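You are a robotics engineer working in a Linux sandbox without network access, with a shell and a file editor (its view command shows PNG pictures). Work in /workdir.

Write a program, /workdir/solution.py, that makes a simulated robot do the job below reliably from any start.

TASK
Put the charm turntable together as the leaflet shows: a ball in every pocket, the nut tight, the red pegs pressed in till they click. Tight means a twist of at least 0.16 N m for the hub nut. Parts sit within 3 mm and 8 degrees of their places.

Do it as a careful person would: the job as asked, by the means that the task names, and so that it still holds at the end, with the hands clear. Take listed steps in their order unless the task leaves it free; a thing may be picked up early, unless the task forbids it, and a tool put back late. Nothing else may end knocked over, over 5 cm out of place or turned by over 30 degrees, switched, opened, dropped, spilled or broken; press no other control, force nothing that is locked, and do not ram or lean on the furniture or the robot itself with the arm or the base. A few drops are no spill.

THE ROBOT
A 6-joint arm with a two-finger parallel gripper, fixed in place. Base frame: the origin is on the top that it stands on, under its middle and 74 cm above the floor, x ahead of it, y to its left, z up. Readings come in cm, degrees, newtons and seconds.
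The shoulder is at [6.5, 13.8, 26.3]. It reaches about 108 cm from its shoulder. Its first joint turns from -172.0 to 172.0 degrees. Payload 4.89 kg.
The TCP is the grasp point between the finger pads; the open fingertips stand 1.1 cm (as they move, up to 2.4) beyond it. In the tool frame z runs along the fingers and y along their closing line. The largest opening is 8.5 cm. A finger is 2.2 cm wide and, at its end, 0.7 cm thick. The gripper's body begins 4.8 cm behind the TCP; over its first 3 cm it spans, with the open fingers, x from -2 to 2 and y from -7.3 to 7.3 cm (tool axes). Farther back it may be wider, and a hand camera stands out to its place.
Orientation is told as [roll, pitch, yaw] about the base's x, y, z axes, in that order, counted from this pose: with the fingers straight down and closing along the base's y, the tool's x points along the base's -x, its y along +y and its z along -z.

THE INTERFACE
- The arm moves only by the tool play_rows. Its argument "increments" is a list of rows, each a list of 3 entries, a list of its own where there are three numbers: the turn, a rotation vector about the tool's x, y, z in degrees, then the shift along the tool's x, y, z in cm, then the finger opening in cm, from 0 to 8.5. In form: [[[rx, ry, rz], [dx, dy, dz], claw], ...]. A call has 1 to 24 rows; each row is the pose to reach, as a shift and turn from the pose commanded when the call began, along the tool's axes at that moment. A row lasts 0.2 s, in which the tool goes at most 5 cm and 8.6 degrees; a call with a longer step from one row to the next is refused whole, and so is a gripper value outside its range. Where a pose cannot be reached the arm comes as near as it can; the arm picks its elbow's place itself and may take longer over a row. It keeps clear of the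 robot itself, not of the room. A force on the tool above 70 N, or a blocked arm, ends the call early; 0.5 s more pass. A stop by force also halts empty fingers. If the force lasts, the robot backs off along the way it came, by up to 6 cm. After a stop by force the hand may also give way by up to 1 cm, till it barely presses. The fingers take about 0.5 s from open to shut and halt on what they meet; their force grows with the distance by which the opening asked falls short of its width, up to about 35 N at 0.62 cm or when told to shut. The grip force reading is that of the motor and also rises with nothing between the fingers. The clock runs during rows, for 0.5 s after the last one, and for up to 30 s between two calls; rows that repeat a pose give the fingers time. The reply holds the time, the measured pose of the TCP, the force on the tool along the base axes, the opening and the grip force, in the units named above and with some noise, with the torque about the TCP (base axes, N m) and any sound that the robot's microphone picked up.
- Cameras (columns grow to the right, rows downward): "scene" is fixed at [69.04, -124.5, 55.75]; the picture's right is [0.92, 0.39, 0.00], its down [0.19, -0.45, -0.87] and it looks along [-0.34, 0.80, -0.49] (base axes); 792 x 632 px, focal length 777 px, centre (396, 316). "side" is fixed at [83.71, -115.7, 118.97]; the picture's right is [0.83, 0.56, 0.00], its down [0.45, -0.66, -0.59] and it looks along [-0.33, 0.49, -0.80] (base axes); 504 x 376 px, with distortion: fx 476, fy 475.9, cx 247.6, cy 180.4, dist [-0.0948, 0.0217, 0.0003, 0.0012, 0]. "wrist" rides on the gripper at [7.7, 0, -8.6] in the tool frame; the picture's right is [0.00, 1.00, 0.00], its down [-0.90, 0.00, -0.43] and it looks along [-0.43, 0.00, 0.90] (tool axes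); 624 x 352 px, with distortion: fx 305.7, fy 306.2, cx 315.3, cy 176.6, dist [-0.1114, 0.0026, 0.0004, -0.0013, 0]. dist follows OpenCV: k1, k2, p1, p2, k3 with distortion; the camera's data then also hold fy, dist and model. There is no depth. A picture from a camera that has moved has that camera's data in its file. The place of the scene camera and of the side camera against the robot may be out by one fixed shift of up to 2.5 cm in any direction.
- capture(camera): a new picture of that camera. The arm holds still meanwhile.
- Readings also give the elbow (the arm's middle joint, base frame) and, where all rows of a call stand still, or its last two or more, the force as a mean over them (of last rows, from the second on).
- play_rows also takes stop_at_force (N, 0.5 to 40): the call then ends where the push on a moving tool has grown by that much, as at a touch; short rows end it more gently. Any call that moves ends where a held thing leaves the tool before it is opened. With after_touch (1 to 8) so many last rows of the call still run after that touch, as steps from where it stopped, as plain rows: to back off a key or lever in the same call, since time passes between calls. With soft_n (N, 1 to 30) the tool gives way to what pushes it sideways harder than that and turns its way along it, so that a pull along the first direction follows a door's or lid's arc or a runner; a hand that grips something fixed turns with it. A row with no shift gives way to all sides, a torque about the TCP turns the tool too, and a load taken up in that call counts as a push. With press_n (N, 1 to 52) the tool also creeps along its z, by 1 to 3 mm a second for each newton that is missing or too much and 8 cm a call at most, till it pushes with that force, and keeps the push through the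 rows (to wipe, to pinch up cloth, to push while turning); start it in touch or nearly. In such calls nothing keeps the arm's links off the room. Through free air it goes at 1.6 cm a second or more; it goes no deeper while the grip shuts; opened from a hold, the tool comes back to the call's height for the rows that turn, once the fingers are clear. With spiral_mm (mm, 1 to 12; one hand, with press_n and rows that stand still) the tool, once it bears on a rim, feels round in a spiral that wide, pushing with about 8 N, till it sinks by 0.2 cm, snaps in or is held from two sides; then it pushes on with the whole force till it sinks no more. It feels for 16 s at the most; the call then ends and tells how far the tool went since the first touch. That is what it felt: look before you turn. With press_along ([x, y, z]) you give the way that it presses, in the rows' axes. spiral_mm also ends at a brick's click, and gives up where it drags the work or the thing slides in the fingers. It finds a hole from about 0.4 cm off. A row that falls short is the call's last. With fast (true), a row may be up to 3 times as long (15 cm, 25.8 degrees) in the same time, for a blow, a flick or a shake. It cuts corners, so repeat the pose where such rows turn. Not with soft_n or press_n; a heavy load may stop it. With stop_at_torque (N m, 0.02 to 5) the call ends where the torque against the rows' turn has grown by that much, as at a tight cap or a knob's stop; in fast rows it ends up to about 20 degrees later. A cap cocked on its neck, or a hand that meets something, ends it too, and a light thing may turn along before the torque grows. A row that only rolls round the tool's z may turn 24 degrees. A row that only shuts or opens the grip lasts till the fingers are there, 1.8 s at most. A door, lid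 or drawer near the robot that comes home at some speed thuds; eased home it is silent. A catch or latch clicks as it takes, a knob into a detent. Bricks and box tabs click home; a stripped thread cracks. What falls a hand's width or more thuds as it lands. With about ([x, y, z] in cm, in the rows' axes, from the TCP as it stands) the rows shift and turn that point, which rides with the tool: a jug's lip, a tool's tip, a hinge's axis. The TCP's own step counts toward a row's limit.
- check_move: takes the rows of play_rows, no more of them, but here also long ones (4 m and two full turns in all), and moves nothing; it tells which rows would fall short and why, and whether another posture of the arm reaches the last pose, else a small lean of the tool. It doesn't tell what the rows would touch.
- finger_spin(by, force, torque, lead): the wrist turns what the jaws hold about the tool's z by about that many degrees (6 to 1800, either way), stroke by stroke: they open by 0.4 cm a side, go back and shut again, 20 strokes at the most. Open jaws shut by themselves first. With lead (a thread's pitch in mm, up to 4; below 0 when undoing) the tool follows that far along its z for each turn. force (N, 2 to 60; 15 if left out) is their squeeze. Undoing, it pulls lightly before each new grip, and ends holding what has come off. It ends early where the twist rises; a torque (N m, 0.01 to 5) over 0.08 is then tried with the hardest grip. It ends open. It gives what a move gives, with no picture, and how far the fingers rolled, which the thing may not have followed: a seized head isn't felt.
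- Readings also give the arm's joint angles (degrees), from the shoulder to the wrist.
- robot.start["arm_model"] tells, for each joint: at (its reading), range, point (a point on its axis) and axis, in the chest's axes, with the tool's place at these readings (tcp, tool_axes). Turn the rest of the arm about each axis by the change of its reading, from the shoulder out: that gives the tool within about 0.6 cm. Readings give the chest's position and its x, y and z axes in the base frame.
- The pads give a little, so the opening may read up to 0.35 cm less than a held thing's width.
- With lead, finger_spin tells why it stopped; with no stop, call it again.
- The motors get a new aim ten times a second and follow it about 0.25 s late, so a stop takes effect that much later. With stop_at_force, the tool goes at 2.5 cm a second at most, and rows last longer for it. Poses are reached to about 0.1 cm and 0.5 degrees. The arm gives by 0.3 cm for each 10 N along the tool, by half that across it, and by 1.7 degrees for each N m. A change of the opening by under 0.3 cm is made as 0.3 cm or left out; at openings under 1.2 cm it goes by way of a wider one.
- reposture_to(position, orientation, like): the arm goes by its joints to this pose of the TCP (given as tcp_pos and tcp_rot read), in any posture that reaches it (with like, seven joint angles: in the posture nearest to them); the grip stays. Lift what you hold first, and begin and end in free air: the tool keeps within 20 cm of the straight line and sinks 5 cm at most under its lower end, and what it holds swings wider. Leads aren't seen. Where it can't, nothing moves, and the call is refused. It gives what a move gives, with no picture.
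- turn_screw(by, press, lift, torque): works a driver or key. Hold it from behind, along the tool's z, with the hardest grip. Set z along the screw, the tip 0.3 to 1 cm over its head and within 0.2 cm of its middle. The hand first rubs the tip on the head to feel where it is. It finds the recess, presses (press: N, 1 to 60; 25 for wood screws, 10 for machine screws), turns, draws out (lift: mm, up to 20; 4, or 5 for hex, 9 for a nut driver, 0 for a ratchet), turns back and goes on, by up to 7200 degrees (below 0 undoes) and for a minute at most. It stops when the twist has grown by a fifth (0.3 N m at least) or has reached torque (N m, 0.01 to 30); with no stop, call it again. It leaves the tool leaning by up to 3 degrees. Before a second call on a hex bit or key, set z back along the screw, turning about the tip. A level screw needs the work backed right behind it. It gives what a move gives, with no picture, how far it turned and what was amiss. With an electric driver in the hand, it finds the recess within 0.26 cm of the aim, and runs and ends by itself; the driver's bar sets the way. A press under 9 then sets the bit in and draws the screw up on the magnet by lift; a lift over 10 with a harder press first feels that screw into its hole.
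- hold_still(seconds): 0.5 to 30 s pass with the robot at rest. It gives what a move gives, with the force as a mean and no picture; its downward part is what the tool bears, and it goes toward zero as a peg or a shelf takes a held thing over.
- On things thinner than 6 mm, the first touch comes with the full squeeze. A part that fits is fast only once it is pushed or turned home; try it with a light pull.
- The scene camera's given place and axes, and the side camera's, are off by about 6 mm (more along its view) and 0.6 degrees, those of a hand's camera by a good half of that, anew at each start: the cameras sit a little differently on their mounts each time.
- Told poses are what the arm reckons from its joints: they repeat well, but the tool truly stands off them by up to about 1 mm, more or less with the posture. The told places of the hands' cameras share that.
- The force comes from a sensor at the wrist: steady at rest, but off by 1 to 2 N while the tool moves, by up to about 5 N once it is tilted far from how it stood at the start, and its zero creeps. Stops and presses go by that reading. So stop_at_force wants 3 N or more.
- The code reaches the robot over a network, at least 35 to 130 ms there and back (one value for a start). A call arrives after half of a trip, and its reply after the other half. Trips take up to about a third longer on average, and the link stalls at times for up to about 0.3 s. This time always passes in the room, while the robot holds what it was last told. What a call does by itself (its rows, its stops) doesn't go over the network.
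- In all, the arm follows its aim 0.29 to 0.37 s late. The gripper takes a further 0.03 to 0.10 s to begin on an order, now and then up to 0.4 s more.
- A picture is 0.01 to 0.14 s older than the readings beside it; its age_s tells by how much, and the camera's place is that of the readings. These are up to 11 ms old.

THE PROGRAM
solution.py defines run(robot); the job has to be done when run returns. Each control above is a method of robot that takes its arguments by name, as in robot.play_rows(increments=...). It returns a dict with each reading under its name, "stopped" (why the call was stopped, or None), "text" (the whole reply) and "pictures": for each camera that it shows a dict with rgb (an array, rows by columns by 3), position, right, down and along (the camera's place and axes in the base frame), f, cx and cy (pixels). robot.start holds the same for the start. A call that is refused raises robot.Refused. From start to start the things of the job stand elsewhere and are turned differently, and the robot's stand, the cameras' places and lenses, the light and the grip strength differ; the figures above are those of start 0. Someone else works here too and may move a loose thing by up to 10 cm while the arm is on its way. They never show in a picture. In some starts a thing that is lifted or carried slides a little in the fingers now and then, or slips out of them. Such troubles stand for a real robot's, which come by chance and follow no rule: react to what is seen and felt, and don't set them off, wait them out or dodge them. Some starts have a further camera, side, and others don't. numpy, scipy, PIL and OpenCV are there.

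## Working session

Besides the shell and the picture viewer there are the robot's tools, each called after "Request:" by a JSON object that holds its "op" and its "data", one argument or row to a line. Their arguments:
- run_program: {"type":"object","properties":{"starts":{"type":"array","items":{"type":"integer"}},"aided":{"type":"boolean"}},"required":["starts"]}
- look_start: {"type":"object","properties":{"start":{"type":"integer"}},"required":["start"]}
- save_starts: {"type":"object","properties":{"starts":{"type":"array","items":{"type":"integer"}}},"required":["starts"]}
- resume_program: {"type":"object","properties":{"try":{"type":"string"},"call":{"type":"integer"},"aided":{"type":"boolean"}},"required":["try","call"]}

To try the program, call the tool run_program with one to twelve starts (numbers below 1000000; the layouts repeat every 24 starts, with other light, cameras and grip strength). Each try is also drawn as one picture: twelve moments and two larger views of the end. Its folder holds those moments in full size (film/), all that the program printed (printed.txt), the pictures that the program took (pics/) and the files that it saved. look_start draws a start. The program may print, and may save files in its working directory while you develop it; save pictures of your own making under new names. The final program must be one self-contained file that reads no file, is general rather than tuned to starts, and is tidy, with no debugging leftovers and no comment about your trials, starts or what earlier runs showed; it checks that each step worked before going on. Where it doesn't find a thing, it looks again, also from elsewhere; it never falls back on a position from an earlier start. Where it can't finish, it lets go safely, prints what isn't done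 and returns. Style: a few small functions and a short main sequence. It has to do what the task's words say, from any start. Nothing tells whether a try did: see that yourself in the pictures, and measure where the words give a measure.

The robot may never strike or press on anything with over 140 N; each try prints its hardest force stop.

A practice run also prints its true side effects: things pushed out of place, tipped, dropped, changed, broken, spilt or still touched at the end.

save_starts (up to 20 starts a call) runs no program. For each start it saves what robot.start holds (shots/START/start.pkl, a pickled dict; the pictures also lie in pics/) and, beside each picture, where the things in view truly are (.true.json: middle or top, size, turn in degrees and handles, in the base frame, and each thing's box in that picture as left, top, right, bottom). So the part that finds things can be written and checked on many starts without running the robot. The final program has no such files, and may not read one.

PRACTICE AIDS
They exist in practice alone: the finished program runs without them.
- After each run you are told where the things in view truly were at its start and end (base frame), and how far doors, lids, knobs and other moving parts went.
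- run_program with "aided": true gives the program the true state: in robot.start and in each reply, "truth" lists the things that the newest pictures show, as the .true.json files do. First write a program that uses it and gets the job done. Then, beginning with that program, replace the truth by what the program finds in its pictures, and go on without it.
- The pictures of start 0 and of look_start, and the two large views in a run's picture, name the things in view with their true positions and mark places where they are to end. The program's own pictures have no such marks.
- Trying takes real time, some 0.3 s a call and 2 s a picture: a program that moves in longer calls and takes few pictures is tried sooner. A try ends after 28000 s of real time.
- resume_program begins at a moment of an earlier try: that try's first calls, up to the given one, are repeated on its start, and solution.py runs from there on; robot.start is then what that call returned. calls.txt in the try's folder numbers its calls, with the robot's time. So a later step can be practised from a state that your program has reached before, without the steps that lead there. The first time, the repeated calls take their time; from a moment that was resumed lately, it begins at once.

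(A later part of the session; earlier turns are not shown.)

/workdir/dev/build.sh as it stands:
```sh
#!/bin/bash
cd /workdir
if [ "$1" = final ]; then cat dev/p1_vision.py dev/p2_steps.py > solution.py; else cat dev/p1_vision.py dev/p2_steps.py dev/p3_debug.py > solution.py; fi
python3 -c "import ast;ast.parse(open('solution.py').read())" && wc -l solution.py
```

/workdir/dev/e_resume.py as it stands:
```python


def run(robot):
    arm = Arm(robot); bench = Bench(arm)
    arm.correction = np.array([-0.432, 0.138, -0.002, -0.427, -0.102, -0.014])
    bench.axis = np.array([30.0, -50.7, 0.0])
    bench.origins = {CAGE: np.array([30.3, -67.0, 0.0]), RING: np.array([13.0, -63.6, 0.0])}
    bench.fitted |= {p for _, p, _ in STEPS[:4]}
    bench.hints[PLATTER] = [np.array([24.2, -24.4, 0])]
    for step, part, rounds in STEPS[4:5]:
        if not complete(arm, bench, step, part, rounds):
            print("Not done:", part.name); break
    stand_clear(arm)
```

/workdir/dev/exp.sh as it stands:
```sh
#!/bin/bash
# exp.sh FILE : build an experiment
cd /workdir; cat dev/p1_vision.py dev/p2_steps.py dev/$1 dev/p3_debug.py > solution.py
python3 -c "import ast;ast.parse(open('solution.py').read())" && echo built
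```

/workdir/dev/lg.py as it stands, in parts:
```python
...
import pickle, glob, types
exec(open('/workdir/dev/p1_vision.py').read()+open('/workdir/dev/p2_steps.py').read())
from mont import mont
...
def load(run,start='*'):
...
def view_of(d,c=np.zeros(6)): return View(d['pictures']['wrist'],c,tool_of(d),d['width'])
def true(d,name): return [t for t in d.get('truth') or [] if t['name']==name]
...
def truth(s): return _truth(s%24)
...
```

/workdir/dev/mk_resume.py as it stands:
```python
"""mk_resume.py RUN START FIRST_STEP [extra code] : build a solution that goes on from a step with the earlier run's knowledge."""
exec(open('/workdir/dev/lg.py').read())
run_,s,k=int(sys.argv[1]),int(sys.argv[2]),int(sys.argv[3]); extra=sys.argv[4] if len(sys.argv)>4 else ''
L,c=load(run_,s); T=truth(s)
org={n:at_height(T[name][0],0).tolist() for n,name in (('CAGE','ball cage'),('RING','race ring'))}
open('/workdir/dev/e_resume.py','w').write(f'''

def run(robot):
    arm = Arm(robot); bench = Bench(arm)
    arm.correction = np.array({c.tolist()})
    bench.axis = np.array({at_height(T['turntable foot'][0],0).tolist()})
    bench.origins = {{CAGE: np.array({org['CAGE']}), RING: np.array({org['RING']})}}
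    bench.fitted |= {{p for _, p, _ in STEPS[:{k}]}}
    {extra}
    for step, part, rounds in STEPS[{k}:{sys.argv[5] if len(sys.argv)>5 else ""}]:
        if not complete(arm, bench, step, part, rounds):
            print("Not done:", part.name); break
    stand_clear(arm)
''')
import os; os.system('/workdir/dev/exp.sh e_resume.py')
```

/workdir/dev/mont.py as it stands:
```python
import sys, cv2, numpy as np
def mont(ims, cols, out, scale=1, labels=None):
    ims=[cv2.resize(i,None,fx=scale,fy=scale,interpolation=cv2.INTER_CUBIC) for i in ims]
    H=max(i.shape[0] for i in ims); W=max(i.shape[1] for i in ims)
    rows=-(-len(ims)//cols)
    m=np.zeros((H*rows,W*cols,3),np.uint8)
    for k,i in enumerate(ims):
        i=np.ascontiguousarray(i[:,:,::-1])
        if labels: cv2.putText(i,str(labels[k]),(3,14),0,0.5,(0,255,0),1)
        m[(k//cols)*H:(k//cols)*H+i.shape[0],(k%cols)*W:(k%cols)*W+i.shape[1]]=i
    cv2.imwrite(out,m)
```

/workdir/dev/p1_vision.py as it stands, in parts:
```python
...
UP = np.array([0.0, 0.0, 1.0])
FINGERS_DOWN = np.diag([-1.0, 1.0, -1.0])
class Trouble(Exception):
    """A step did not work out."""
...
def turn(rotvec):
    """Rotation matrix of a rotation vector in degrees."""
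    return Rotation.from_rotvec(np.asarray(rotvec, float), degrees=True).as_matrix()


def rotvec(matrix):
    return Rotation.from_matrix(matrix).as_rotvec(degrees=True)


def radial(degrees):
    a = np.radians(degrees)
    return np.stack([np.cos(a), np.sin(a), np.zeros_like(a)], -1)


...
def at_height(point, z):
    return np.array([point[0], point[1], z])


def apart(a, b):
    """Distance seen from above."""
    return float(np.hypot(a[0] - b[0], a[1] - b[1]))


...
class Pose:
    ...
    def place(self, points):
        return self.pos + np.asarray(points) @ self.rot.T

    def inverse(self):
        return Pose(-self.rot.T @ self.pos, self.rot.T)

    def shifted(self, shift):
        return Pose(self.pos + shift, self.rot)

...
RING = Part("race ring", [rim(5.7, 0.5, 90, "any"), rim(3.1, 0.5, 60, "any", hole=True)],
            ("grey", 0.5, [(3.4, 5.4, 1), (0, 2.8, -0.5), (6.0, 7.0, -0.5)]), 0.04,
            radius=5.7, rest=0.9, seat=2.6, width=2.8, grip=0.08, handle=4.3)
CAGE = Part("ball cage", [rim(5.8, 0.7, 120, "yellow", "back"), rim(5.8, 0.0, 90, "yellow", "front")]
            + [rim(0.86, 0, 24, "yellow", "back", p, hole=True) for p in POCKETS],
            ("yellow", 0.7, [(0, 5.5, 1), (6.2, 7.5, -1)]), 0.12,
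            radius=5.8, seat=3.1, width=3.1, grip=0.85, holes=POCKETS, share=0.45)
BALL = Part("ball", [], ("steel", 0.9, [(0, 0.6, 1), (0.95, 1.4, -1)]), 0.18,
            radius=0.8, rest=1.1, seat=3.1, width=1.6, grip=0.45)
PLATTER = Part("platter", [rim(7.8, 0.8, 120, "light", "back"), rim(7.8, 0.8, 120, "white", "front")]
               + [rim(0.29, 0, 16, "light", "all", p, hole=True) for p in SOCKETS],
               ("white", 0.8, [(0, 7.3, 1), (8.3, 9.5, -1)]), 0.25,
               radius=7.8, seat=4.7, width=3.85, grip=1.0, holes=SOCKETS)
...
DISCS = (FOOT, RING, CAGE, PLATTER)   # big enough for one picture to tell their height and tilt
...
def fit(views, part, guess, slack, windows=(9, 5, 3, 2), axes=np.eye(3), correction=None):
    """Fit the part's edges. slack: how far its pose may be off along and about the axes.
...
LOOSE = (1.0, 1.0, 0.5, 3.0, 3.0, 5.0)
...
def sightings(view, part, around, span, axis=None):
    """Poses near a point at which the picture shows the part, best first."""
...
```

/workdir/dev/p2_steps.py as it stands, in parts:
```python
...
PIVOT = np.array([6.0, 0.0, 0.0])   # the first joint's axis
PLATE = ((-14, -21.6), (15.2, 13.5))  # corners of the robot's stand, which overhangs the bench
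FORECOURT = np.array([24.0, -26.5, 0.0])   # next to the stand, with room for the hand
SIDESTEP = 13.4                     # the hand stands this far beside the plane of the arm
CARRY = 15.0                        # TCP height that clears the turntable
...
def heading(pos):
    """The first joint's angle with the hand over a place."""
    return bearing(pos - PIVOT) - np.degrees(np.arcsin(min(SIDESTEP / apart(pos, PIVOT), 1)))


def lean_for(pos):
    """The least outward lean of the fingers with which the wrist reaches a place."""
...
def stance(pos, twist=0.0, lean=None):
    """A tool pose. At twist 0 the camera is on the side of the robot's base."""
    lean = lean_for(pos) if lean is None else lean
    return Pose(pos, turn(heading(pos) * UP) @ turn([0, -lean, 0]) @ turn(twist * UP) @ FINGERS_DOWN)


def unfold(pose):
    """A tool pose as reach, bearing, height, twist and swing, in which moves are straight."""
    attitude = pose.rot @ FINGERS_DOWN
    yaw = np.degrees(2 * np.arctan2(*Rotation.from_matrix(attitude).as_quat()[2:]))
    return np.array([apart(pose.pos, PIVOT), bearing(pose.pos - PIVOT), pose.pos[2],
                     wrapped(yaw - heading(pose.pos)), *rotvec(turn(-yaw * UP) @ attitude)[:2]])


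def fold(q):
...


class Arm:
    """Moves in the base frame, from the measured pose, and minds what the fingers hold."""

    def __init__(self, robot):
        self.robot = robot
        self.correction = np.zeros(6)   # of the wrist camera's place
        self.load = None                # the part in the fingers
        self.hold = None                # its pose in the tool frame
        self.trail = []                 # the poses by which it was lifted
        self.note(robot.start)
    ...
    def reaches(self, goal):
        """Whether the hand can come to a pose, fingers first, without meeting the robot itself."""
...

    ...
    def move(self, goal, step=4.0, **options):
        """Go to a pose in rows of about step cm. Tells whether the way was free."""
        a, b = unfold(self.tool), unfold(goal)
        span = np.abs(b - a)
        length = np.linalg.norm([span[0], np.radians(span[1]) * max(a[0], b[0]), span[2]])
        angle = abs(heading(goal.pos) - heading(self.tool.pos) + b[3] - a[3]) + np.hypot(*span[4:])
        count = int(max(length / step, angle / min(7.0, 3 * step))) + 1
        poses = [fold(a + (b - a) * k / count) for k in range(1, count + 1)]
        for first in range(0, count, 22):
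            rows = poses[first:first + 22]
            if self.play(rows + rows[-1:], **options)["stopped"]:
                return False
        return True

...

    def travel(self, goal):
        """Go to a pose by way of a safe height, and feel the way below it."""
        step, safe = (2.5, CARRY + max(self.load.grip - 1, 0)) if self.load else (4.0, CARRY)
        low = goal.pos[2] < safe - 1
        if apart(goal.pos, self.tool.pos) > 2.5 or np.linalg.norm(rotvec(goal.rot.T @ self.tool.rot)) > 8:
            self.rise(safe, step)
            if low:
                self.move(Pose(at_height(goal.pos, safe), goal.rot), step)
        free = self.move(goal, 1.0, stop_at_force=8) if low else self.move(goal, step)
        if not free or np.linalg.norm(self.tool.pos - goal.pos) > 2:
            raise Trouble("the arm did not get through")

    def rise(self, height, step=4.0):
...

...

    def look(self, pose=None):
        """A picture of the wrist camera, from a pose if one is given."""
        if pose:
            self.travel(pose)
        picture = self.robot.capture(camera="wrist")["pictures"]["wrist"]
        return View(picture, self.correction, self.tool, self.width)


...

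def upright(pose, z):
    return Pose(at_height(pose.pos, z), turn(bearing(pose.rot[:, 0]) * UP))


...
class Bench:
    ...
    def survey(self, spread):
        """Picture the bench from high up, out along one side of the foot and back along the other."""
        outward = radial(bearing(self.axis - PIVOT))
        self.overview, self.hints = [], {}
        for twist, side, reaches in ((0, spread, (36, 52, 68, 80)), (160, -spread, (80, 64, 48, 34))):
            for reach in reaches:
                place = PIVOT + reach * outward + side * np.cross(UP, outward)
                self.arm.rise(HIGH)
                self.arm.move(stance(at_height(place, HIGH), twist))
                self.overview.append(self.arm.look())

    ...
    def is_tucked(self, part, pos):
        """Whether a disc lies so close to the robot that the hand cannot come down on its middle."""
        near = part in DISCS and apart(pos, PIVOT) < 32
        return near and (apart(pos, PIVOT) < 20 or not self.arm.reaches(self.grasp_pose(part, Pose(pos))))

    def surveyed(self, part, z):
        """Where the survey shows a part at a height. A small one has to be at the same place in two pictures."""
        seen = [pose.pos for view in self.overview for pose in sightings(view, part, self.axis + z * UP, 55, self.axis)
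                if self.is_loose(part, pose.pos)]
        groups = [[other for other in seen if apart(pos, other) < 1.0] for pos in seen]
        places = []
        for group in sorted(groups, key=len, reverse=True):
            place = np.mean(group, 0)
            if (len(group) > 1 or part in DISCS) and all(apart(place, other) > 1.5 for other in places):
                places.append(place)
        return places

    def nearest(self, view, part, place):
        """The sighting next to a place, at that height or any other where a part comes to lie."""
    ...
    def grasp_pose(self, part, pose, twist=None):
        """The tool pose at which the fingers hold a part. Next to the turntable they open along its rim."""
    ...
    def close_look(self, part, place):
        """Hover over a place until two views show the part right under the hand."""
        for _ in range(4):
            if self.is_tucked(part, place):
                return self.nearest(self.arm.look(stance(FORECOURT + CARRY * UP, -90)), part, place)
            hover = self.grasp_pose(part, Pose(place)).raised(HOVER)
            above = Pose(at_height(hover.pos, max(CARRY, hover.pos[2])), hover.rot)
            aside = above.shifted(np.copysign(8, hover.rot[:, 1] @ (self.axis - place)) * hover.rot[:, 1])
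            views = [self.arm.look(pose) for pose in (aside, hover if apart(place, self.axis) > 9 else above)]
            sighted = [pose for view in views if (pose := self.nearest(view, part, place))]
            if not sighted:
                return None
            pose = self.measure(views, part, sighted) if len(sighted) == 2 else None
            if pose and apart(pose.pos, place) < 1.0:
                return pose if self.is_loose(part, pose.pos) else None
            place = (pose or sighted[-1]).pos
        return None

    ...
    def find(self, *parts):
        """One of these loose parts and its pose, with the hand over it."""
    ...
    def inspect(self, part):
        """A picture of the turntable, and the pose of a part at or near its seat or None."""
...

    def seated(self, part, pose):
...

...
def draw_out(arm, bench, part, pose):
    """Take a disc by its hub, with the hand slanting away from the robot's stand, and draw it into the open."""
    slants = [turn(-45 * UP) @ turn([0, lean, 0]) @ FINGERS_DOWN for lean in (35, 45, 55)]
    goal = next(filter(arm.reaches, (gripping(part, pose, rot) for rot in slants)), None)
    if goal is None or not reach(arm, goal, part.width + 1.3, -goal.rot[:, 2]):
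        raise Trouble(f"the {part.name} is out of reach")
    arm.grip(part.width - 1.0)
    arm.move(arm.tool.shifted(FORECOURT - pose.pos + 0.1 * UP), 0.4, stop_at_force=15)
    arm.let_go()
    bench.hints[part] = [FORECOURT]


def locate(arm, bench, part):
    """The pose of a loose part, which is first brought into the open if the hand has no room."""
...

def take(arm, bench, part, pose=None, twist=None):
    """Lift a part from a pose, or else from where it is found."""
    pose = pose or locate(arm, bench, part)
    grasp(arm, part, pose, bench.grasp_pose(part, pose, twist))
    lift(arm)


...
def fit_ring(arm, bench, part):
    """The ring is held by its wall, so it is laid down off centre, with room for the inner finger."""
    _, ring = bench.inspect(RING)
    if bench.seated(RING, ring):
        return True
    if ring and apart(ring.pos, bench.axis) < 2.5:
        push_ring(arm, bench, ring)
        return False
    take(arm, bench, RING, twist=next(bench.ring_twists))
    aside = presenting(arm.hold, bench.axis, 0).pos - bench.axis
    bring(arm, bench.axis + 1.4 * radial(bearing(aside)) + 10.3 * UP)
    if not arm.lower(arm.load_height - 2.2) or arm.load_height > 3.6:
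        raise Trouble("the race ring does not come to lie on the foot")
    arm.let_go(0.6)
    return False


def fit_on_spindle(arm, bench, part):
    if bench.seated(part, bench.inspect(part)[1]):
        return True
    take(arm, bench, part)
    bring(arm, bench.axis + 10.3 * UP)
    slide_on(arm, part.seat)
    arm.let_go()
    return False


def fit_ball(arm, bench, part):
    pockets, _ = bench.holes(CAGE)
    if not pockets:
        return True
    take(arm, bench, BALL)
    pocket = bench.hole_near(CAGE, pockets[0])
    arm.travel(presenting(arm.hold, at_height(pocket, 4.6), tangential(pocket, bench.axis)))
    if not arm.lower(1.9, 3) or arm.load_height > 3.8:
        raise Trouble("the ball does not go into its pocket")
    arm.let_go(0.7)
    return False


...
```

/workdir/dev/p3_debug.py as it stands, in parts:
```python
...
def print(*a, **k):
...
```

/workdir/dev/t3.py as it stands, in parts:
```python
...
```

```bash
cd /workdir && cat > dev/t28.py <<'E'
exec(open('/workdir/dev/lg.py').read())
import os
RING.contrast=0.001; RING.share=0.2
sh=[]
for run in sorted(glob.glob('/workdir/runs/0[34]*_start*')):
    n,s=re.match(r'.*/(\d+)_start(\d+)',run).groups()
    if not os.path.exists(run+'/log.pkl') or 'fit calibrate' not in open(run+'/trace.txt').read(): continue
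    L,c=load(n,s)
    t,d=next((t,d) for t,d in L if 'fit_ring' in t and 'inspect' in t)
    ax=at_height(true(d,'turntable foot')[0]['centre'],2.6); v=view_of(d,c)
    sh+=[(round(float(fit([v],RING,p,LOOSE,(2,))[1]),2),round(float(p.pos[2]),1)) for p in sightings(v,RING,ax,3)[:1]]
print('bare foot',sorted(sh)[-6:])
RING.contrast=0.02; RING.share=0.55
for n,s,c,S in pickle.load(open('/workdir/dev/surveys.pkl','rb')):
    if n<29: continue
    T=truth(s); ax=at_height(T['turntable foot'][0],0); V=[]
    for t,d in S:
        d['pictures']['wrist']['rgb']=cv2.imdecode(d['pictures']['wrist']['rgb'],1); V.append(view_of(d,c))
    line=f'{n} {s}'
    for name,part in (('race ring',RING),('ball cage',CAGE),('turntable platter',PLATTER)):
        cen=T[name][0]
        views=V if part is not CAGE else [view_of(d) for t,d in S]
        seen=[p.pos for v in views for p in sightings(v,part,ax+part.rest*UP,55,ax)]
        good=[p for p in seen if apart(p,cen)<3]; bad=[p for p in seen if apart(p,cen)>=3]
        pair=min([apart(a,b) for i,a in enumerate(good) for b in good[:i]] or [9]); bp=min([apart(a,b) for i,a in enumerate(bad) for b in bad[:i]] or [99])
        line+=f' | {len(good)} {pair:.1f} bad {len(bad)} {bp:.0f}'
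    print(line,flush=True)
E
python3 dev/t28.py 2>&1 | grep -v Warn
```

```text
bare foot [(0.36, 4.0), (0.38, 4.0)]
29 1 | 4 0.1 bad 0 99 | 6 0.1 bad 0 99 | 3 0.1 bad 1 99
29 10 | 5 0.0 bad 2 30 | 7 0.1 bad 1 99 | 3 0.1 bad 0 99
29 11 | 4 0.0 bad 0 99 | 7 0.0 bad 0 99 | 1 9.0 bad 0 99
29 3 | 4 0.0 bad 0 99 | 8 0.0 bad 0 99 | 4 0.1 bad 0 99
29 5 | 6 0.1 bad 2 23 | 5 0.0 bad 0 99 | 3 0.1 bad 0 99
29 6 | 5 0.1 bad 0 99 | 7 0.1 bad 0 99 | 3 0.1 bad 0 99
29 7 | 5 0.0 bad 0 99 | 6 0.0 bad 0 99 | 3 0.1 bad 0 99
33 12 | 5 0.0 bad 2 33 | 6 0.1 bad 0 99 | 3 0.1 bad 0 99
33 13 | 5 0.0 bad 1 99 | 7 0.0 bad 0 99 | 3 0.1 bad 0 99
33 15 | 4 0.0 bad 0 99 | 6 0.0 bad 0 99 | 3 0.2 bad 1 99
33 4 | 4 0.0 bad 0 99 | 7 0.1 bad 0 99 | 3 0.1 bad 1 99
36 16 | 5 0.0 bad 1 99 | 6 0.1 bad 0 99 | 3 0.1 bad 0 99
36 17 | 4 0.0 bad 0 99 | 5 0.0 bad 0 99 | 3 0.1 bad 1 99
36 18 | 6 0.0 bad 0 99 | 7 0.1 bad 0 99 | 3 0.1 bad 0 99
36 19 | 5 0.0 bad 1 99 | 6 0.0 bad 0 99 | 3 0.1 bad 1 99
36 20 | 5 0.0 bad 0 99 | 7 0.1 bad 0 99 | 3 0.1 bad 0 99
36 21 | 5 0.1 bad 0 99 | 6 0.0 bad 0 99 | 3 0.1 bad 0 99
36 22 | 5 0.0 bad 2 31 | 7 0.0 bad 0 99 | 3 0.1 bad 1 99
36 23 | 4 0.0 bad 1 99 | 6 0.0 bad 0 99 | 4 0.1 bad 0 99
41 48 | 5 0.0 bad 2 44 | 7 0.1 bad 0 99 | 3 0.2 bad 1 99
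41 50 | 4 0.0 bad 0 99 | 6 0.0 bad 0 99 | 3 0.0 bad 1 99
41 52 | 4 0.0 bad 1 99 | 7 0.0 bad 0 99 | 3 0.0 bad 1 99
41 55 | 6 0.1 bad 0 99 | 6 0.0 bad 0 99 | 3 0.1 bad 0 99
41 56 | 5 0.0 bad 2 23 | 7 0.0 bad 0 99 | 3 0.1 bad 0 99
41 59 | 4 0.1 bad 0 99 | 7 0.0 bad 0 99 | 1 9.0 bad 0 99
41 60 | 5 0.0 bad 0 99 | 6 0.0 bad 0 99 | 3 0.0 bad 0 99
41 61 | 6 0.0 bad 1 99 | 6 0.0 bad 0 99 | 3 0.1 bad 1 99
41 63 | 4 0.1 bad 1 99 | 6 0.0 bad 0 99 | 3 0.2 bad 1 99
41 65 | 4 0.0 bad 1 99 | 5 0.1 bad 0 99 | 3 0.1 bad 1 99
```

```bash
cd /workdir && python3 - <<'E'
p='/workdir/dev/p1_vision.py'; s=open(p).read()
def rep(a,b):
    global s
    assert s.count(a)==1,(s.count(a),a)
    s=s.replace(a,b)
rep("(6.0, 7.0, -0.5)]), 0.04,","(6.0, 7.0, -0.5)]), 0.02,")
open(p,'w').write(s)
p='/workdir/dev/p2_steps.py'; s=open(p).read()
rep('''FORECOURT = np.array([24.0, -26.5, 0.0])   # next to the stand, with room for the hand
''','')
rep('''        a, b = unfold(self.tool), unfold(goal)
        span = np.abs(b - a)
        length = np.linalg.norm([span[0], np.radians(span[1]) * max(a[0], b[0]), span[2]])
        angle = abs(heading(goal.pos) - heading(self.tool.pos) + b[3] - a[3]) + np.hypot(*span[4:])
        count = int(max(length / step, angle / min(7.0, 3 * step))) + 1
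        poses = [fold(a + (b - a) * k / count) for k in range(1, count + 1)]
        for first in range(0, count, 22):
''','''        poses = waypoints(self.tool, goal, step)
        for first in range(0, len(poses), 22):
''')
rep('''class Arm:
''','''def waypoints(start, goal, step):
    """Poses on the way to a goal, at most step cm and a few degrees apart."""
    a, b = unfold(start), unfold(goal)
    probes = [fold(q) for q in np.linspace(a, b, 11)]
    hops = [one.inverse() @ other for one, other in zip(probes, probes[1:])]
    rows = max(max(np.linalg.norm(hop.pos) / step, np.linalg.norm(rotvec(hop.rot)) / min(7, 3 * step)) for hop in hops)
    return [fold(q) for q in np.linspace(a, b, int(10 * rows) + 2)[1:]]


class Arm:
''')
rep('''    def travel(self, goal):
        """Go to a pose by way of a safe height, and feel the way below it."""
        step, safe = (2.5, CARRY + max(self.load.grip - 1, 0)) if self.load else (4.0, CARRY)
        low = goal.pos[2] < safe - 1
        if apart(goal.pos, self.tool.pos) > 2.5 or np.linalg.norm(rotvec(goal.rot.T @ self.tool.rot)) > 8:
            self.rise(safe, step)
            if low:
                self.move(Pose(at_height(goal.pos, safe), goal.rot), step)
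        free = self.move(goal, 1.0, stop_at_force=8) if low else self.move(goal, step)
        if not free or np.linalg.norm(self.tool.pos - goal.pos) > 2:
            raise Trouble("the arm did not get through")
''','''    def travel(self, goal, wary=False):
        """Go to a pose by way of a safe height. Feel the way below that height, or if wary all of it."""
        step, safe = (2.5, CARRY + max(self.load.grip - 1, 0)) if self.load else (4.0, CARRY)
        low = goal.pos[2] < safe - 1
        legs = [(goal, wary or low)]
        if apart(goal.pos, self.tool.pos) > 2.5 or np.linalg.norm(rotvec(goal.rot.T @ self.tool.rot)) > 8:
            self.rise(safe, step)
            legs[:0] = [(Pose(at_height(goal.pos, safe), goal.rot), wary)] if low else []
        for pose, feeling in legs:
            free = self.move(pose, 1.0, stop_at_force=8) if feeling else self.move(pose, step)
            if not free or np.linalg.norm(self.tool.pos - pose.pos) > 2:
                raise Trouble("the arm did not get through")
''')
rep('''    def look(self, pose=None):
        """A picture of the wrist camera, from a pose if one is given."""
        if pose:
            self.travel(pose)
''','''    def look(self, pose=None, wary=False):
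        """A picture of the wrist camera, from a pose if one is given."""
        if pose:
            self.travel(pose, wary)
''')
rep('''        for twist, side, reaches in ((0, spread, (36, 52, 68, 80)), (160, -spread, (80, 64, 48, 34))):
''','''        for twist, side, reaches in ((-90, 0, [40]), (0, spread, [36, 52, 68, 80]),
                                     (160, -spread, [80, 64, 48, 34]), (90, 0, [40])):
''')
rep('''"""Where the survey shows a part at a height. A small one has to be at the same place in two pictures."""''','''"""Where two pictures of the survey show a part at a height. The leaflet's drawings fail that test."""''')
rep("if (len(group) > 1 or part in DISCS) and all(","if len(group) > 1 and all(")
rep('''        near = part in DISCS and apart(pos, PIVOT) < 32
        return near and (apart(pos, PIVOT) < 20 or not self.arm.reaches(self.grasp_pose(part, Pose(pos))))
''','''        near = part in DISCS and apart(pos, PIVOT) < 32
        return near and (apart(pos, PIVOT) < 17.5 or not self.arm.reaches(self.grasp_pose(part, Pose(pos))))
''')
rep('''        for _ in range(4):
            if self.is_tucked(part, place):
                return self.nearest(self.arm.look(stance(FORECOURT + CARRY * UP, -90)), part, place)
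''','''        for attempt in range(4):
            if self.is_tucked(part, place):
                return self.nearest(self.arm.look(stance(forecourt(place)[0] + CARRY * UP, -145)), part, place)
''')
rep('''            views = [self.arm.look(pose) for pose in (aside, hover if apart(place, self.axis) > 9 else above)]
''','''            poses = aside, hover if apart(place, self.axis) > 9 else above
            views = [self.arm.look(pose, wary=attempt > 0) for pose in poses]
''')
rep('''def upright(pose, z):''','''def forecourt(place):
    """A spot with room for the hand off the nearer front corner of the stand, and the bearing away from it."""
    side = np.sign(place[1])
    return np.array([PLATE[1][0], PLATE[int(side > 0)][1], 0]) + 10 * radial(30 * side), 45 * side


def upright(pose, z):''')
rep('''    slants = [turn(-45 * UP) @ turn([0, lean, 0]) @ FINGERS_DOWN for lean in (35, 45, 55)]
''','''    spot, away = forecourt(pose.pos)
    slants = [turn(away * UP) @ turn([0, lean, 0]) @ FINGERS_DOWN for lean in (35, 45, 55)]
''')
rep("arm.tool.shifted(FORECOURT - pose.pos + 0.1 * UP)","arm.tool.shifted(at_height(spot - pose.pos, 0.1))")
rep("bench.hints[part] = [FORECOURT]","bench.hints[part] = [spot]")
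rep('''def take(arm, bench, part, pose=None, twist=None):
    """Lift a part from a pose, or else from where it is found."""
    pose = pose or locate(arm, bench, part)
''','''def take(arm, bench, part, pose, twist=None):
''')
rep('''    take(arm, bench, RING, twist=next(bench.ring_twists))
''','''    take(arm, bench, RING, ring, next(bench.ring_twists))
''')
rep('''    _, ring = bench.inspect(RING)
    if bench.seated(RING, ring):
        return True
    if ring and apart(ring.pos, bench.axis) < 2.5:
''','''    ring = bench.inspect(RING)[1] or locate(arm, bench, RING)
    if bench.seated(RING, ring):
        return True
    if apart(ring.pos, bench.axis) < 2.5:
''')
rep('''    if bench.seated(part, bench.inspect(part)[1]):
        return True
    take(arm, bench, part)
''','''    if bench.seated(part, bench.inspect(part)[1]) or bench.seated(part, pose := locate(arm, bench, part)):
        return True
    take(arm, bench, part, pose)
''')
rep("    take(arm, bench, BALL)\n","    take(arm, bench, *bench.find(BALL))\n")
open(p,'w').write(s)
E
python3 - <<'E'
exec(open('/workdir/dev/lg.py').read())
for p in ([17.3,-20.2,0],[15,15,0]): print(forecourt(np.array(p)), lean_for(forecourt(np.array(p))[0]+15*UP))
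for r in (16,17,17.5,18,19):
    for z in (3,15):
        try: print(r,z,lean_for(PIVOT+[r,0,z]),end='; ')
        except Trouble: print(r,z,'X',end='; ')
a=stance(np.array([25,-48,15.]));
for b,st in ((stance(np.array([25,-48,10.])),0.25),(stance(np.array([25,-48,15.]),160),4),(stance(np.array([18,16,15.])),4),(a,1)): print(len(waypoints(a,b,st)))
E
```

```text
(array([ 23.86025404, -26.6       ,   0.        ]), np.float64(-45.0)) 0
(array([23.86025404, 18.5       ,  0.        ]), np.int64(45)) -12
16 3 X; 16 15 X; 17 3 X; 17 15 X; 17.5 3 -36; 17.5 15 -36; 18 3 -34; 18 15 -34; 19 3 -32; 19 15 -32; 21
23
28
1
```

```bash
cd /workdir && grep -n "fit_on_spindle>inspect>look$" runs/041_start59/trace.txt | sed -n 3p; python3 dev/mk_resume.py 41 59 4 "inner = bench.is_tucked; bench.is_tucked = lambda part, pos: pos[0] < 19 or inner(part, pos); bench.survey(6); print([p.round(1) for p in bench.surveyed(PLATTER, 0)], [len(sightings(v, PLATTER, bench.axis, 55, bench.axis)) for v in bench.overview])" 5
```

```text
343:272 PIC 66 fit_on_spindle>inspect>look
built
```

Request:
{"op": "resume_program", "data": {
  "try": "041_start59",
  "call": 270,
  "aided": true
}}

```text
start 59: the program ran to its end; ended at 585 s after 62 calls; force stops 0; side effects: none; picture: runs/042_start59/film.png
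truly, at the start (base frame, cm): turntable foot middle [28.3, 40.9, 4.6], turned -136.0 degrees; race ring middle [48.9, 45.2, 1.2], turned -142.0 degrees; ball cage middle [32.5, 58.9, 0.8], turned -136.0 degrees; steel ball middle [7.8, 40.9, 1.9], turned -112.0 degrees; steel ball middle [6.3, 37.0, 1.9], turned -112.0 degrees; steel ball middle [4.7, 33.1, 1.9], turned -112.0 degrees; steel ball middle [3.2, 29.2, 1.9], turned -112.0 degrees; steel ball middle [11.7, 39.3, 1.9], turned -112.0 degrees; steel ball middle [10.2, 35.4, 1.9], turned -112.0 degrees; steel ball middle [8.6, 31.5, 1.9], turned -112.0 degrees; steel ball middle [7.1, 27.6, 1.9], turned -112.0 degrees; turntable platter middle [17.5, 16.2, 1.3], turned -126.0 degrees; brass washer middle [51.3, 58.6, 2.3], turned -162.0 degrees; hub nut middle [23.4, 52.0, 0.9], turned -113.0 degrees; charm peg middle [44.8, 79.1, 2.9], turned -162.0 degrees; charm peg middle [46.3, 74.3, 2.9], turned -162.0 degrees
truly, at the end (base frame, cm): turntable foot middle [28.3, 40.9, 4.6], turned -136.0 degrees; race ring middle [28.4, 40.9, 2.9], turned -133.0 degrees; ball cage middle [28.3, 41.0, 3.9], turned -146.0 degrees; steel ball middle [24.1, 41.8, 3.9], turned -164.0 degrees; steel ball middle [30.9, 37.3, 3.9], turned -81.0 degrees; steel ball middle [25.9, 44.6, 3.9], turned -82.0 degrees; steel ball middle [24.7, 38.5, 3.9], turned -135.0 degrees; steel ball middle [29.2, 45.2, 3.9], turned -120.0 degrees; steel ball middle [32.6, 40.1, 3.9], turned -158.0 degrees; steel ball middle [32.0, 43.4, 3.9], turned -128.0 degrees; steel ball middle [27.5, 36.6, 3.9], turned -117.0 degrees; turntable platter middle [28.3, 40.9, 6.0], turned -95.0 degrees; brass washer middle [51.3, 58.6, 2.3], turned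 -162.0 degrees; hub nut middle [23.4, 52.0, 0.9], turned -113.0 degrees; charm peg middle [44.8, 79.1, 2.9], turned -162.0 degrees; charm peg middle [46.3, 74.3, 2.9], turned -162.0 degrees
[array([17.6, 16.3,  0.2])] [1, 1, 0, 0, 0, 0, 0, 0, 1, 1]
```

```bash
cd /workdir && dev/build.sh && cp dev/p2_steps.py dev/p2_v4.py && cp dev/p1_vision.py dev/p1_v4.py
```

```text
1309 solution.py
```

Request:
{"op": "run_program", "data": {
  "starts": [63,83,73,75,77,78,81,82],
  "aided": true
}}

```text
start 63: the program ran to its end; ended at 962 s after 478 calls; force stops 0; side effects: none; picture: runs/043_start63/film.png
truly, at the start (base frame, cm): turntable foot middle [26.4, -45.6, 4.6], turned 82.0 degrees; race ring middle [15.6, -65.5, 1.2], turned 89.0 degrees; ball cage middle [31.6, -64.9, 0.8], turned 89.0 degrees; steel ball middle [40.3, -28.5, 1.9], turned 96.0 degrees; steel ball middle [39.8, -24.3, 1.9], turned 96.0 degrees; steel ball middle [39.4, -20.1, 1.9], turned 96.0 degrees; steel ball middle [38.9, -16.0, 1.9], turned 96.0 degrees; steel ball middle [36.1, -29.0, 1.9], turned 96.0 degrees; steel ball middle [35.6, -24.8, 1.9], turned 96.0 degrees; steel ball middle [35.2, -20.6, 1.9], turned 96.0 degrees; steel ball middle [34.7, -16.4, 1.9], turned 96.0 degrees; turntable platter middle [21.1, -25.6, 1.3], turned 108.0 degrees; brass washer middle [22.6, -80.0, 2.3], turned 72.0 degrees; hub nut middle [42.3, -39.5, 0.9], turned 100.0 degrees; charm peg middle [43.0, -86.8, 2.9], turned 72.0 degrees; charm peg middle [38.2, -85.2, 2.9], turned 72.0 degrees
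truly, at the end (base frame, cm): turntable foot middle [26.4, -45.6, 4.6], turned 82.0 degrees; race ring middle [26.4, -45.6, 2.9], turned 101.0 degrees; ball cage middle [26.5, -45.6, 3.9], turned 91.0 degrees; steel ball middle [29.6, -42.5, 3.9], turned 69.0 degrees; steel ball middle [26.6, -50.0, 3.9], turned 79.0 degrees; steel ball middle [22.1, -45.7, 3.9], turned 131.0 degrees; steel ball middle [29.7, -48.7, 3.9], turned 78.0 degrees; steel ball middle [30.9, -45.6, 3.9], turned 139.0 degrees; steel ball middle [23.4, -42.5, 3.9], turned 101.0 degrees; steel ball middle [26.5, -41.2, 3.9], turned 81.0 degrees; steel ball middle [23.4, -48.8, 3.9], turned 42.0 degrees; turntable platter middle [26.4, -45.6, 6.0], turned 123.0 degrees; brass washer middle [26.4, -45.6, 7.5], turned 78.0 degrees; hub nut middle [26.4, -45.6, 8.7], turned 152.0 degrees; charm peg middle [31.9, -46.8, 7.0], turned 112.0 degrees; charm peg middle [27.7, -40.2, 7.1], turned 73.0 degrees

start 83: the program ran to its end; ended at 1005 s after 475 calls; force stops 0; side effects: none; picture: runs/043_start83/film.png
truly, at the start (base frame, cm): turntable foot middle [28.3, 40.9, 4.6], turned -136.0 degrees; race ring middle [48.9, 45.2, 1.2], turned -142.0 degrees; ball cage middle [32.5, 58.9, 0.8], turned -136.0 degrees; steel ball middle [7.8, 40.9, 1.9], turned -112.0 degrees; steel ball middle [6.3, 37.0, 1.9], turned -112.0 degrees; steel ball middle [4.7, 33.1, 1.9], turned -112.0 degrees; steel ball middle [3.2, 29.2, 1.9], turned -112.0 degrees; steel ball middle [11.7, 39.3, 1.9], turned -112.0 degrees; steel ball middle [10.2, 35.4, 1.9], turned -112.0 degrees; steel ball middle [8.6, 31.5, 1.9], turned -112.0 degrees; steel ball middle [7.1, 27.6, 1.9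], turned -112.0 degrees; turntable platter middle [17.5, 16.2, 1.3], turned -126.0 degrees; brass washer middle [51.3, 58.6, 2.3], turned -162.0 degrees; hub nut middle [23.4, 52.0, 0.9], turned -113.0 degrees; charm peg middle [44.8, 79.1, 2.9], turned -162.0 degrees; charm peg middle [46.3, 74.3, 2.9], turned -162.0 degrees
truly, at the end (base frame, cm): turntable foot middle [28.3, 40.9, 4.6], turned -136.0 degrees; race ring middle [28.4, 40.9, 2.9], turned -132.0 degrees; ball cage middle [28.3, 40.9, 3.9], turned 22.0 degrees; steel ball middle [29.9, 36.8, 3.9], turned -108.0 degrees; steel ball middle [24.3, 39.3, 3.9], turned -150.0 degrees; steel ball middle [32.4, 39.2, 3.9], turned -173.0 degrees; steel ball middle [24.3, 42.6, 3.9], turned -178.0 degrees; steel ball middle [26.5, 36.9, 3.9], turned -133.0 degrees; steel ball middle [30.0, 45.0, 3.9], turned -130.0 degrees; steel ball middle [26.7, 45.1, 3.9], turned -82.0 degrees; steel ball middle [32.3, 42.6, 3.9], turned -131.0 degrees; turntable platter middle [28.3, 40.9, 6.0], turned -95.0 degrees; brass washer middle [28.3, 40.9, 7.5], turned -160.0 degrees; hub nut middle [28.3, 40.9, 8.7], turned 69.0 degrees; charm peg middle [31.9, 36.6, 7.0], turned 118.0 degrees; charm peg middle [24.0, 37.3, 7.0], turned -166.0 degrees

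start 73: the program ran to its end; ended at 939 s after 459 calls; force stops 0; side effects: none; picture: runs/043_start73/film.png
truly, at the start (base frame, cm): turntable foot middle [27.1, -46.7, 4.6], turned 75.0 degrees; race ring middle [21.4, -68.1, 1.2], turned 103.0 degrees; ball cage middle [41.1, -67.8, 0.8], turned 100.0 degrees; steel ball middle [39.5, -29.6, 1.9], turned 63.0 degrees; steel ball middle [41.5, -25.8, 1.9], turned 63.0 degrees; steel ball middle [43.4, -22.1, 1.9], turned 63.0 degrees; steel ball middle [45.3, -18.4, 1.9], turned 63.0 degrees; steel ball middle [35.8, -27.6, 1.9], turned 63.0 degrees; steel ball middle [37.7, -23.9, 1.9], turned 63.0 degrees; steel ball middle [39.6, -20.2, 1.9], turned 63.0 degrees; steel ball middle [41.6, -16.4, 1.9], turned 63.0 degrees; turntable platter middle [19.2, -26.5, 1.3], turned 86.0 degrees; brass washer middle [14.4, -86.0, 2.3], turned 104.0 degrees; hub nut middle [40.6, -53.5, 0.9], turned 105.0 degrees; charm peg middle [35.3, -80.8, 2.9], turned 104.0 degrees; charm peg middle [30.4, -82.0, 2.9], turned 104.0 degrees
truly, at the end (base frame, cm): turntable foot middle [27.1, -46.7, 4.6], turned 74.0 degrees; race ring middle [27.1, -46.7, 2.9], turned 113.0 degrees; ball cage middle [27.1, -46.7, 3.9], turned 92.0 degrees; steel ball middle [31.5, -46.5, 3.9], turned 100.0 degrees; steel ball middle [27.3, -51.1, 3.9], turned 33.0 degrees; steel ball middle [30.3, -49.7, 3.9], turned 36.0 degrees; steel ball middle [30.1, -43.4, 3.9], turned -12.0 degrees; steel ball middle [26.9, -42.3, 3.9], turned 52.0 degrees; steel ball middle [22.7, -46.8, 3.9], turned 105.0 degrees; steel ball middle [24.0, -49.8, 3.9], turned 2.0 degrees; steel ball middle [23.9, -43.6, 3.9],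 turned 41.0 degrees; turntable platter middle [27.2, -46.7, 6.0], turned 98.0 degrees; brass washer middle [27.1, -46.7, 7.5], turned 124.0 degrees; hub nut middle [27.1, -46.7, 8.7], turned -50.0 degrees; charm peg middle [30.5, -42.2, 7.0], turned 83.0 degrees; charm peg middle [22.7, -43.4, 7.0], turned 125.0 degrees

start 75: the program ran to its end; ended at 981 s after 467 calls; force stops 0; side effects: none; picture: runs/043_start75/film.png
truly, at the start (base frame, cm): turntable foot middle [21.4, -47.1, 4.6], turned 84.0 degrees; race ring middle [11.7, -64.6, 1.2], turned 100.0 degrees; ball cage middle [35.4, -64.5, 0.8], turned 95.0 degrees; steel ball middle [37.6, -42.1, 1.9], turned 88.0 degrees; steel ball middle [37.8, -37.9, 1.9], turned 88.0 degrees; steel ball middle [37.9, -33.7, 1.9], turned 88.0 degrees; steel ball middle [38.0, -29.5, 1.9], turned 88.0 degrees; steel ball middle [33.4, -42.0, 1.9], turned 88.0 degrees; steel ball middle [33.6, -37.8, 1.9], turned 88.0 degrees; steel ball middle [33.7, -33.6, 1.9], turned 88.0 degrees; steel ball middle [33.8, -29.4, 1.9], turned 88.0 degrees; turntable platter middle [21.7, -27.1, 1.3], turned 93.0 degrees; brass washer middle [14.9, -86.5, 2.3], turned 109.0 degrees; hub nut middle [42.4, -51.6, 0.9], turned 59.0 degrees; charm peg middle [35.3, -79.5, 2.9], turned 109.0 degrees; charm peg middle [30.5, -81.2, 2.9], turned 109.0 degrees
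truly, at the end (base frame, cm): turntable foot middle [21.4, -47.1, 4.6], turned 84.0 degrees; race ring middle [21.3, -47.1, 2.9], turned 109.0 degrees; ball cage middle [21.4, -47.1, 3.9], turned 81.0 degrees; steel ball middle [17.0, -46.4, 3.9], turned 120.0 degrees; steel ball middle [18.8, -43.5, 3.9], turned 74.0 degrees; steel ball middle [17.8, -49.6, 3.9], turned 33.0 degrees; steel ball middle [20.7, -51.4, 3.9], turned 57.0 degrees; steel ball middle [22.0, -42.7, 3.9], turned 161.0 degrees; steel ball middle [25.7, -47.8, 3.9], turned -165.0 degrees; steel ball middle [25.0, -44.5, 3.9], turned 38.0 degrees; steel ball middle [24.0, -50.7, 3.9], turned 87.0 degrees; turntable platter middle [21.4, -47.1, 6.0], turned 88.0 degrees; brass washer middle [21.4, -47.1, 7.5], turned 113.0 degrees; hub nut middle [21.4, -47.1, 8.7], turned 113.0 degrees; charm peg middle [25.5, -43.3, 7.0], turned 77.0 degrees; charm peg middle [17.5, -43.0, 7.0], turned 119.0 degrees

start 77: the program ran to its end; ended at 929 s after 464 calls; force stops 0; side effects: none; picture: runs/043_start77/film.png
truly, at the start (base frame, cm): turntable foot middle [23.3, -49.2, 4.6], turned 99.0 degrees; race ring middle [19.6, -66.6, 1.2], turned 77.0 degrees; ball cage middle [42.3, -65.0, 0.8], turned 87.0 degrees; steel ball middle [39.4, -28.3, 1.9], turned 97.0 degrees; steel ball middle [38.9, -24.2, 1.9], turned 97.0 degrees; steel ball middle [38.4, -20.0, 1.9], turned 97.0 degrees; steel ball middle [37.9, -15.8, 1.9], turned 97.0 degrees; steel ball middle [35.3, -28.8, 1.9], turned 97.0 degrees; steel ball middle [34.7, -24.7, 1.9], turned 97.0 degrees; steel ball middle [34.2, -20.5, 1.9], turned 97.0 degrees; steel ball middle [33.7, -16.3, 1.9],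 turned 97.0 degrees; turntable platter middle [20.8, -29.9, 1.3], turned 84.0 degrees; brass washer middle [24.3, -83.1, 2.3], turned 96.0 degrees; hub nut middle [37.9, -35.7, 0.9], turned 125.0 degrees; charm peg middle [45.7, -80.9, 2.9], turned 96.0 degrees; charm peg middle [40.7, -81.4, 2.9], turned 96.0 degrees
truly, at the end (base frame, cm): turntable foot middle [23.3, -49.2, 4.6], turned 99.0 degrees; race ring middle [23.2, -49.2, 2.9], turned 84.0 degrees; ball cage middle [23.3, -49.2, 3.9], turned 72.0 degrees; steel ball middle [19.4, -51.2, 3.9], turned 25.0 degrees; steel ball middle [25.3, -53.1, 3.9], turned 48.0 degrees; steel ball middle [21.3, -45.3, 3.9], turned 66.0 degrees; steel ball middle [27.5, -50.5, 3.9], turned 102.0 degrees; steel ball middle [19.1, -47.8, 3.9], turned 118.0 degrees; steel ball middle [24.7, -45.0, 3.9], turned 75.0 degrees; steel ball middle [27.2, -47.2, 3.9], turned 16.0 degrees; steel ball middle [22.0, -53.4, 3.9], turned 64.0 degrees; turntable platter middle [23.3, -49.1, 6.0], turned 83.0 degrees; brass washer middle [23.3, -49.1, 7.5], turned 96.0 degrees; hub nut middle [23.3, -49.2, 8.7], turned 177.0 degrees; charm peg middle [27.7, -45.7, 7.0], turned 52.0 degrees; charm peg middle [18.9, -52.6, 7.0], turned 54.0 degrees

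start 78: the program ran to its end; ended at 937 s after 456 calls; force stops 0; side effects: none; picture: runs/043_start78/film.png
truly, at the start (base frame, cm): turntable foot middle [24.7, -48.8, 4.6], turned 105.0 degrees; race ring middle [13.9, -67.4, 1.2], turned 101.0 degrees; ball cage middle [35.4, -67.3, 0.8], turned 95.0 degrees; steel ball middle [45.0, -39.0, 1.9], turned 97.0 degrees; steel ball middle [44.5, -34.8, 1.9], turned 97.0 degrees; steel ball middle [44.0, -30.7, 1.9], turned 97.0 degrees; steel ball middle [43.5, -26.5, 1.9], turned 97.0 degrees; steel ball middle [40.8, -39.5, 1.9], turned 97.0 degrees; steel ball middle [40.3, -35.3, 1.9], turned 97.0 degrees; steel ball middle [39.8, -31.1, 1.9], turned 97.0 degrees; steel ball middle [39.3, -27.0, 1.9], turned 97.0 degrees; turntable platter middle [26.0, -24.3, 1.3], turned 90.0 degrees; brass washer middle [24.8, -80.7, 2.3], turned 81.0 degrees; hub nut middle [38.5, -47.1, 0.9], turned 83.0 degrees; charm peg middle [46.0, -84.1, 2.9], turned 81.0 degrees; charm peg middle [41.1, -83.3, 2.9], turned 81.0 degrees
truly, at the end (base frame, cm): turntable foot middle [24.7, -48.8, 4.6], turned 105.0 degrees; race ring middle [24.7, -48.8, 2.9], turned 113.0 degrees; ball cage middle [24.7, -48.8, 3.9], turned 86.0 degrees; steel ball middle [29.1, -49.2, 3.9], turned 125.0 degrees; steel ball middle [20.3, -48.5, 3.9], turned 126.0 degrees; steel ball middle [21.4, -51.7, 3.9], turned 50.0 degrees; steel ball middle [27.6, -52.1, 3.9], turned 66.0 degrees; steel ball middle [21.8, -45.5, 3.9], turned 87.0 degrees; steel ball middle [25.1, -44.4, 3.9], turned 76.0 degrees; steel ball middle [28.1, -46.0, 3.9], turned 41.0 degrees; steel ball middle [24.4, -53.2, 3.9], turned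 69.0 degrees; turntable platter middle [24.7, -48.7, 6.0], turned 79.0 degrees; brass washer middle [24.7, -48.8, 7.5], turned 86.0 degrees; hub nut middle [24.7, -48.8, 8.7], turned -118.0 degrees; charm peg middle [21.5, -44.1, 7.0], turned 73.0 degrees; charm peg middle [29.3, -45.6, 7.0], turned 37.0 degrees

start 81: the program ran to its end; ended at 991 s after 476 calls; force stops 0; side effects: none; picture: runs/043_start81/film.png
truly, at the start (base frame, cm): turntable foot middle [26.3, -47.0, 4.6], turned 98.0 degrees; race ring middle [13.9, -67.8, 1.2], turned 102.0 degrees; ball cage middle [34.4, -67.2, 0.8], turned 83.0 degrees; steel ball middle [39.6, -28.7, 1.9], turned 79.0 degrees; steel ball middle [40.5, -24.6, 1.9], turned 79.0 degrees; steel ball middle [41.3, -20.5, 1.9], turned 79.0 degrees; steel ball middle [42.1, -16.4, 1.9], turned 79.0 degrees; steel ball middle [35.5, -27.9, 1.9], turned 79.0 degrees; steel ball middle [36.3, -23.8, 1.9], turned 79.0 degrees; steel ball middle [37.1, -19.7, 1.9], turned 79.0 degrees; steel ball middle [38.0, -15.6, 1.9], turned 79.0 degrees; turntable platter middle [21.6, -25.7, 1.3], turned 92.0 degrees; brass washer middle [10.1, -79.9, 2.3], turned 87.0 degrees; hub nut middle [40.6, -47.8, 0.9], turned 55.0 degrees; charm peg middle [31.6, -81.1, 2.9], turned 87.0 degrees; charm peg middle [26.6, -80.9, 2.9], turned 87.0 degrees
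truly, at the end (base frame, cm): turntable foot middle [26.3, -47.0, 4.6], turned 98.0 degrees; race ring middle [26.2, -47.1, 2.9], turned 115.0 degrees; ball cage middle [26.3, -47.0, 3.9], turned 77.0 degrees; steel ball middle [24.0, -43.3, 3.9], turned 52.0 degrees; steel ball middle [22.0, -46.1, 3.9], turned 96.0 degrees; steel ball middle [30.6, -48.0, 3.9], turned 85.0 degrees; steel ball middle [25.3, -51.3, 3.9], turned 38.0 degrees; steel ball middle [30.0, -44.8, 3.9], turned 19.0 degrees; steel ball middle [22.6, -49.3, 3.9], turned 10.0 degrees; steel ball middle [28.6, -50.8, 3.9], turned 45.0 degrees; turntable platter middle [26.3, -47.0, 6.0], turned 97.0 degrees; brass washer middle [26.3, -47.0, 7.5], turned 103.0 degrees; hub nut middle [26.3, -47.0, 8.7], turned 111.0 degrees; charm peg middle [30.8, -50.5, 7.0], turned 105.0 degrees; charm peg middle [29.8, -42.6, 7.0], turned 69.0 degrees; charm peg middle [21.9, -43.6, 7.0], turned 112.0 degrees

start 82: the program ran to its end; ended at 936 s after 462 calls; force stops 0; side effects: none; picture: runs/043_start82/film.png
truly, at the start (base frame, cm): turntable foot middle [24.8, -48.5, 4.6], turned 103.0 degrees; race ring middle [18.9, -68.3, 1.2], turned 89.0 degrees; ball cage middle [38.4, -67.0, 0.8], turned 75.0 degrees; steel ball middle [38.7, -34.8, 1.9], turned 89.0 degrees; steel ball middle [38.8, -30.6, 1.9], turned 89.0 degrees; steel ball middle [38.9, -26.4, 1.9], turned 89.0 degrees; steel ball middle [39.0, -22.2, 1.9], turned 89.0 degrees; steel ball middle [34.5, -34.7, 1.9], turned 89.0 degrees; steel ball middle [34.6, -30.5, 1.9], turned 89.0 degrees; steel ball middle [34.7, -26.3, 1.9], turned 89.0 degrees; steel ball middle [34.8, -22.1, 1.9], turned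 89.0 degrees; turntable platter middle [21.9, -29.4, 1.3], turned 84.0 degrees; brass washer middle [16.6, -80.9, 2.3], turned 83.0 degrees; hub nut middle [44.2, -47.8, 0.9], turned 61.0 degrees; charm peg middle [37.9, -83.7, 2.9], turned 83.0 degrees; charm peg middle [33.0, -83.0, 2.9], turned 83.0 degrees
truly, at the end (base frame, cm): turntable foot middle [24.8, -48.5, 4.6], turned 103.0 degrees; race ring middle [24.7, -48.5, 2.9], turned 94.0 degrees; ball cage middle [24.8, -48.5, 3.9], turned 70.0 degrees; steel ball middle [26.3, -44.4, 3.9], turned 92.0 degrees; steel ball middle [23.4, -52.7, 3.9], turned 51.0 degrees; steel ball middle [26.7, -52.5, 3.9], turned 59.0 degrees; steel ball middle [28.9, -50.0, 3.9], turned 107.0 degrees; steel ball middle [28.8, -46.7, 3.9], turned 32.0 degrees; steel ball middle [20.9, -50.4, 3.9], turned 11.0 degrees; steel ball middle [20.7, -47.1, 3.9], turned 111.0 degrees; steel ball middle [23.0, -44.5, 3.9], turned 69.0 degrees; turntable platter middle [24.8, -48.5, 6.0], turned 90.0 degrees; brass washer middle [24.8, -48.5, 7.5], turned 96.0 degrees; hub nut middle [24.8, -48.5, 8.7], turned 113.0 degrees; charm peg middle [28.8, -44.5, 7.0], turned 49.0 degrees; charm peg middle [20.9, -44.5, 7.0], turned 93.0 degrees
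```

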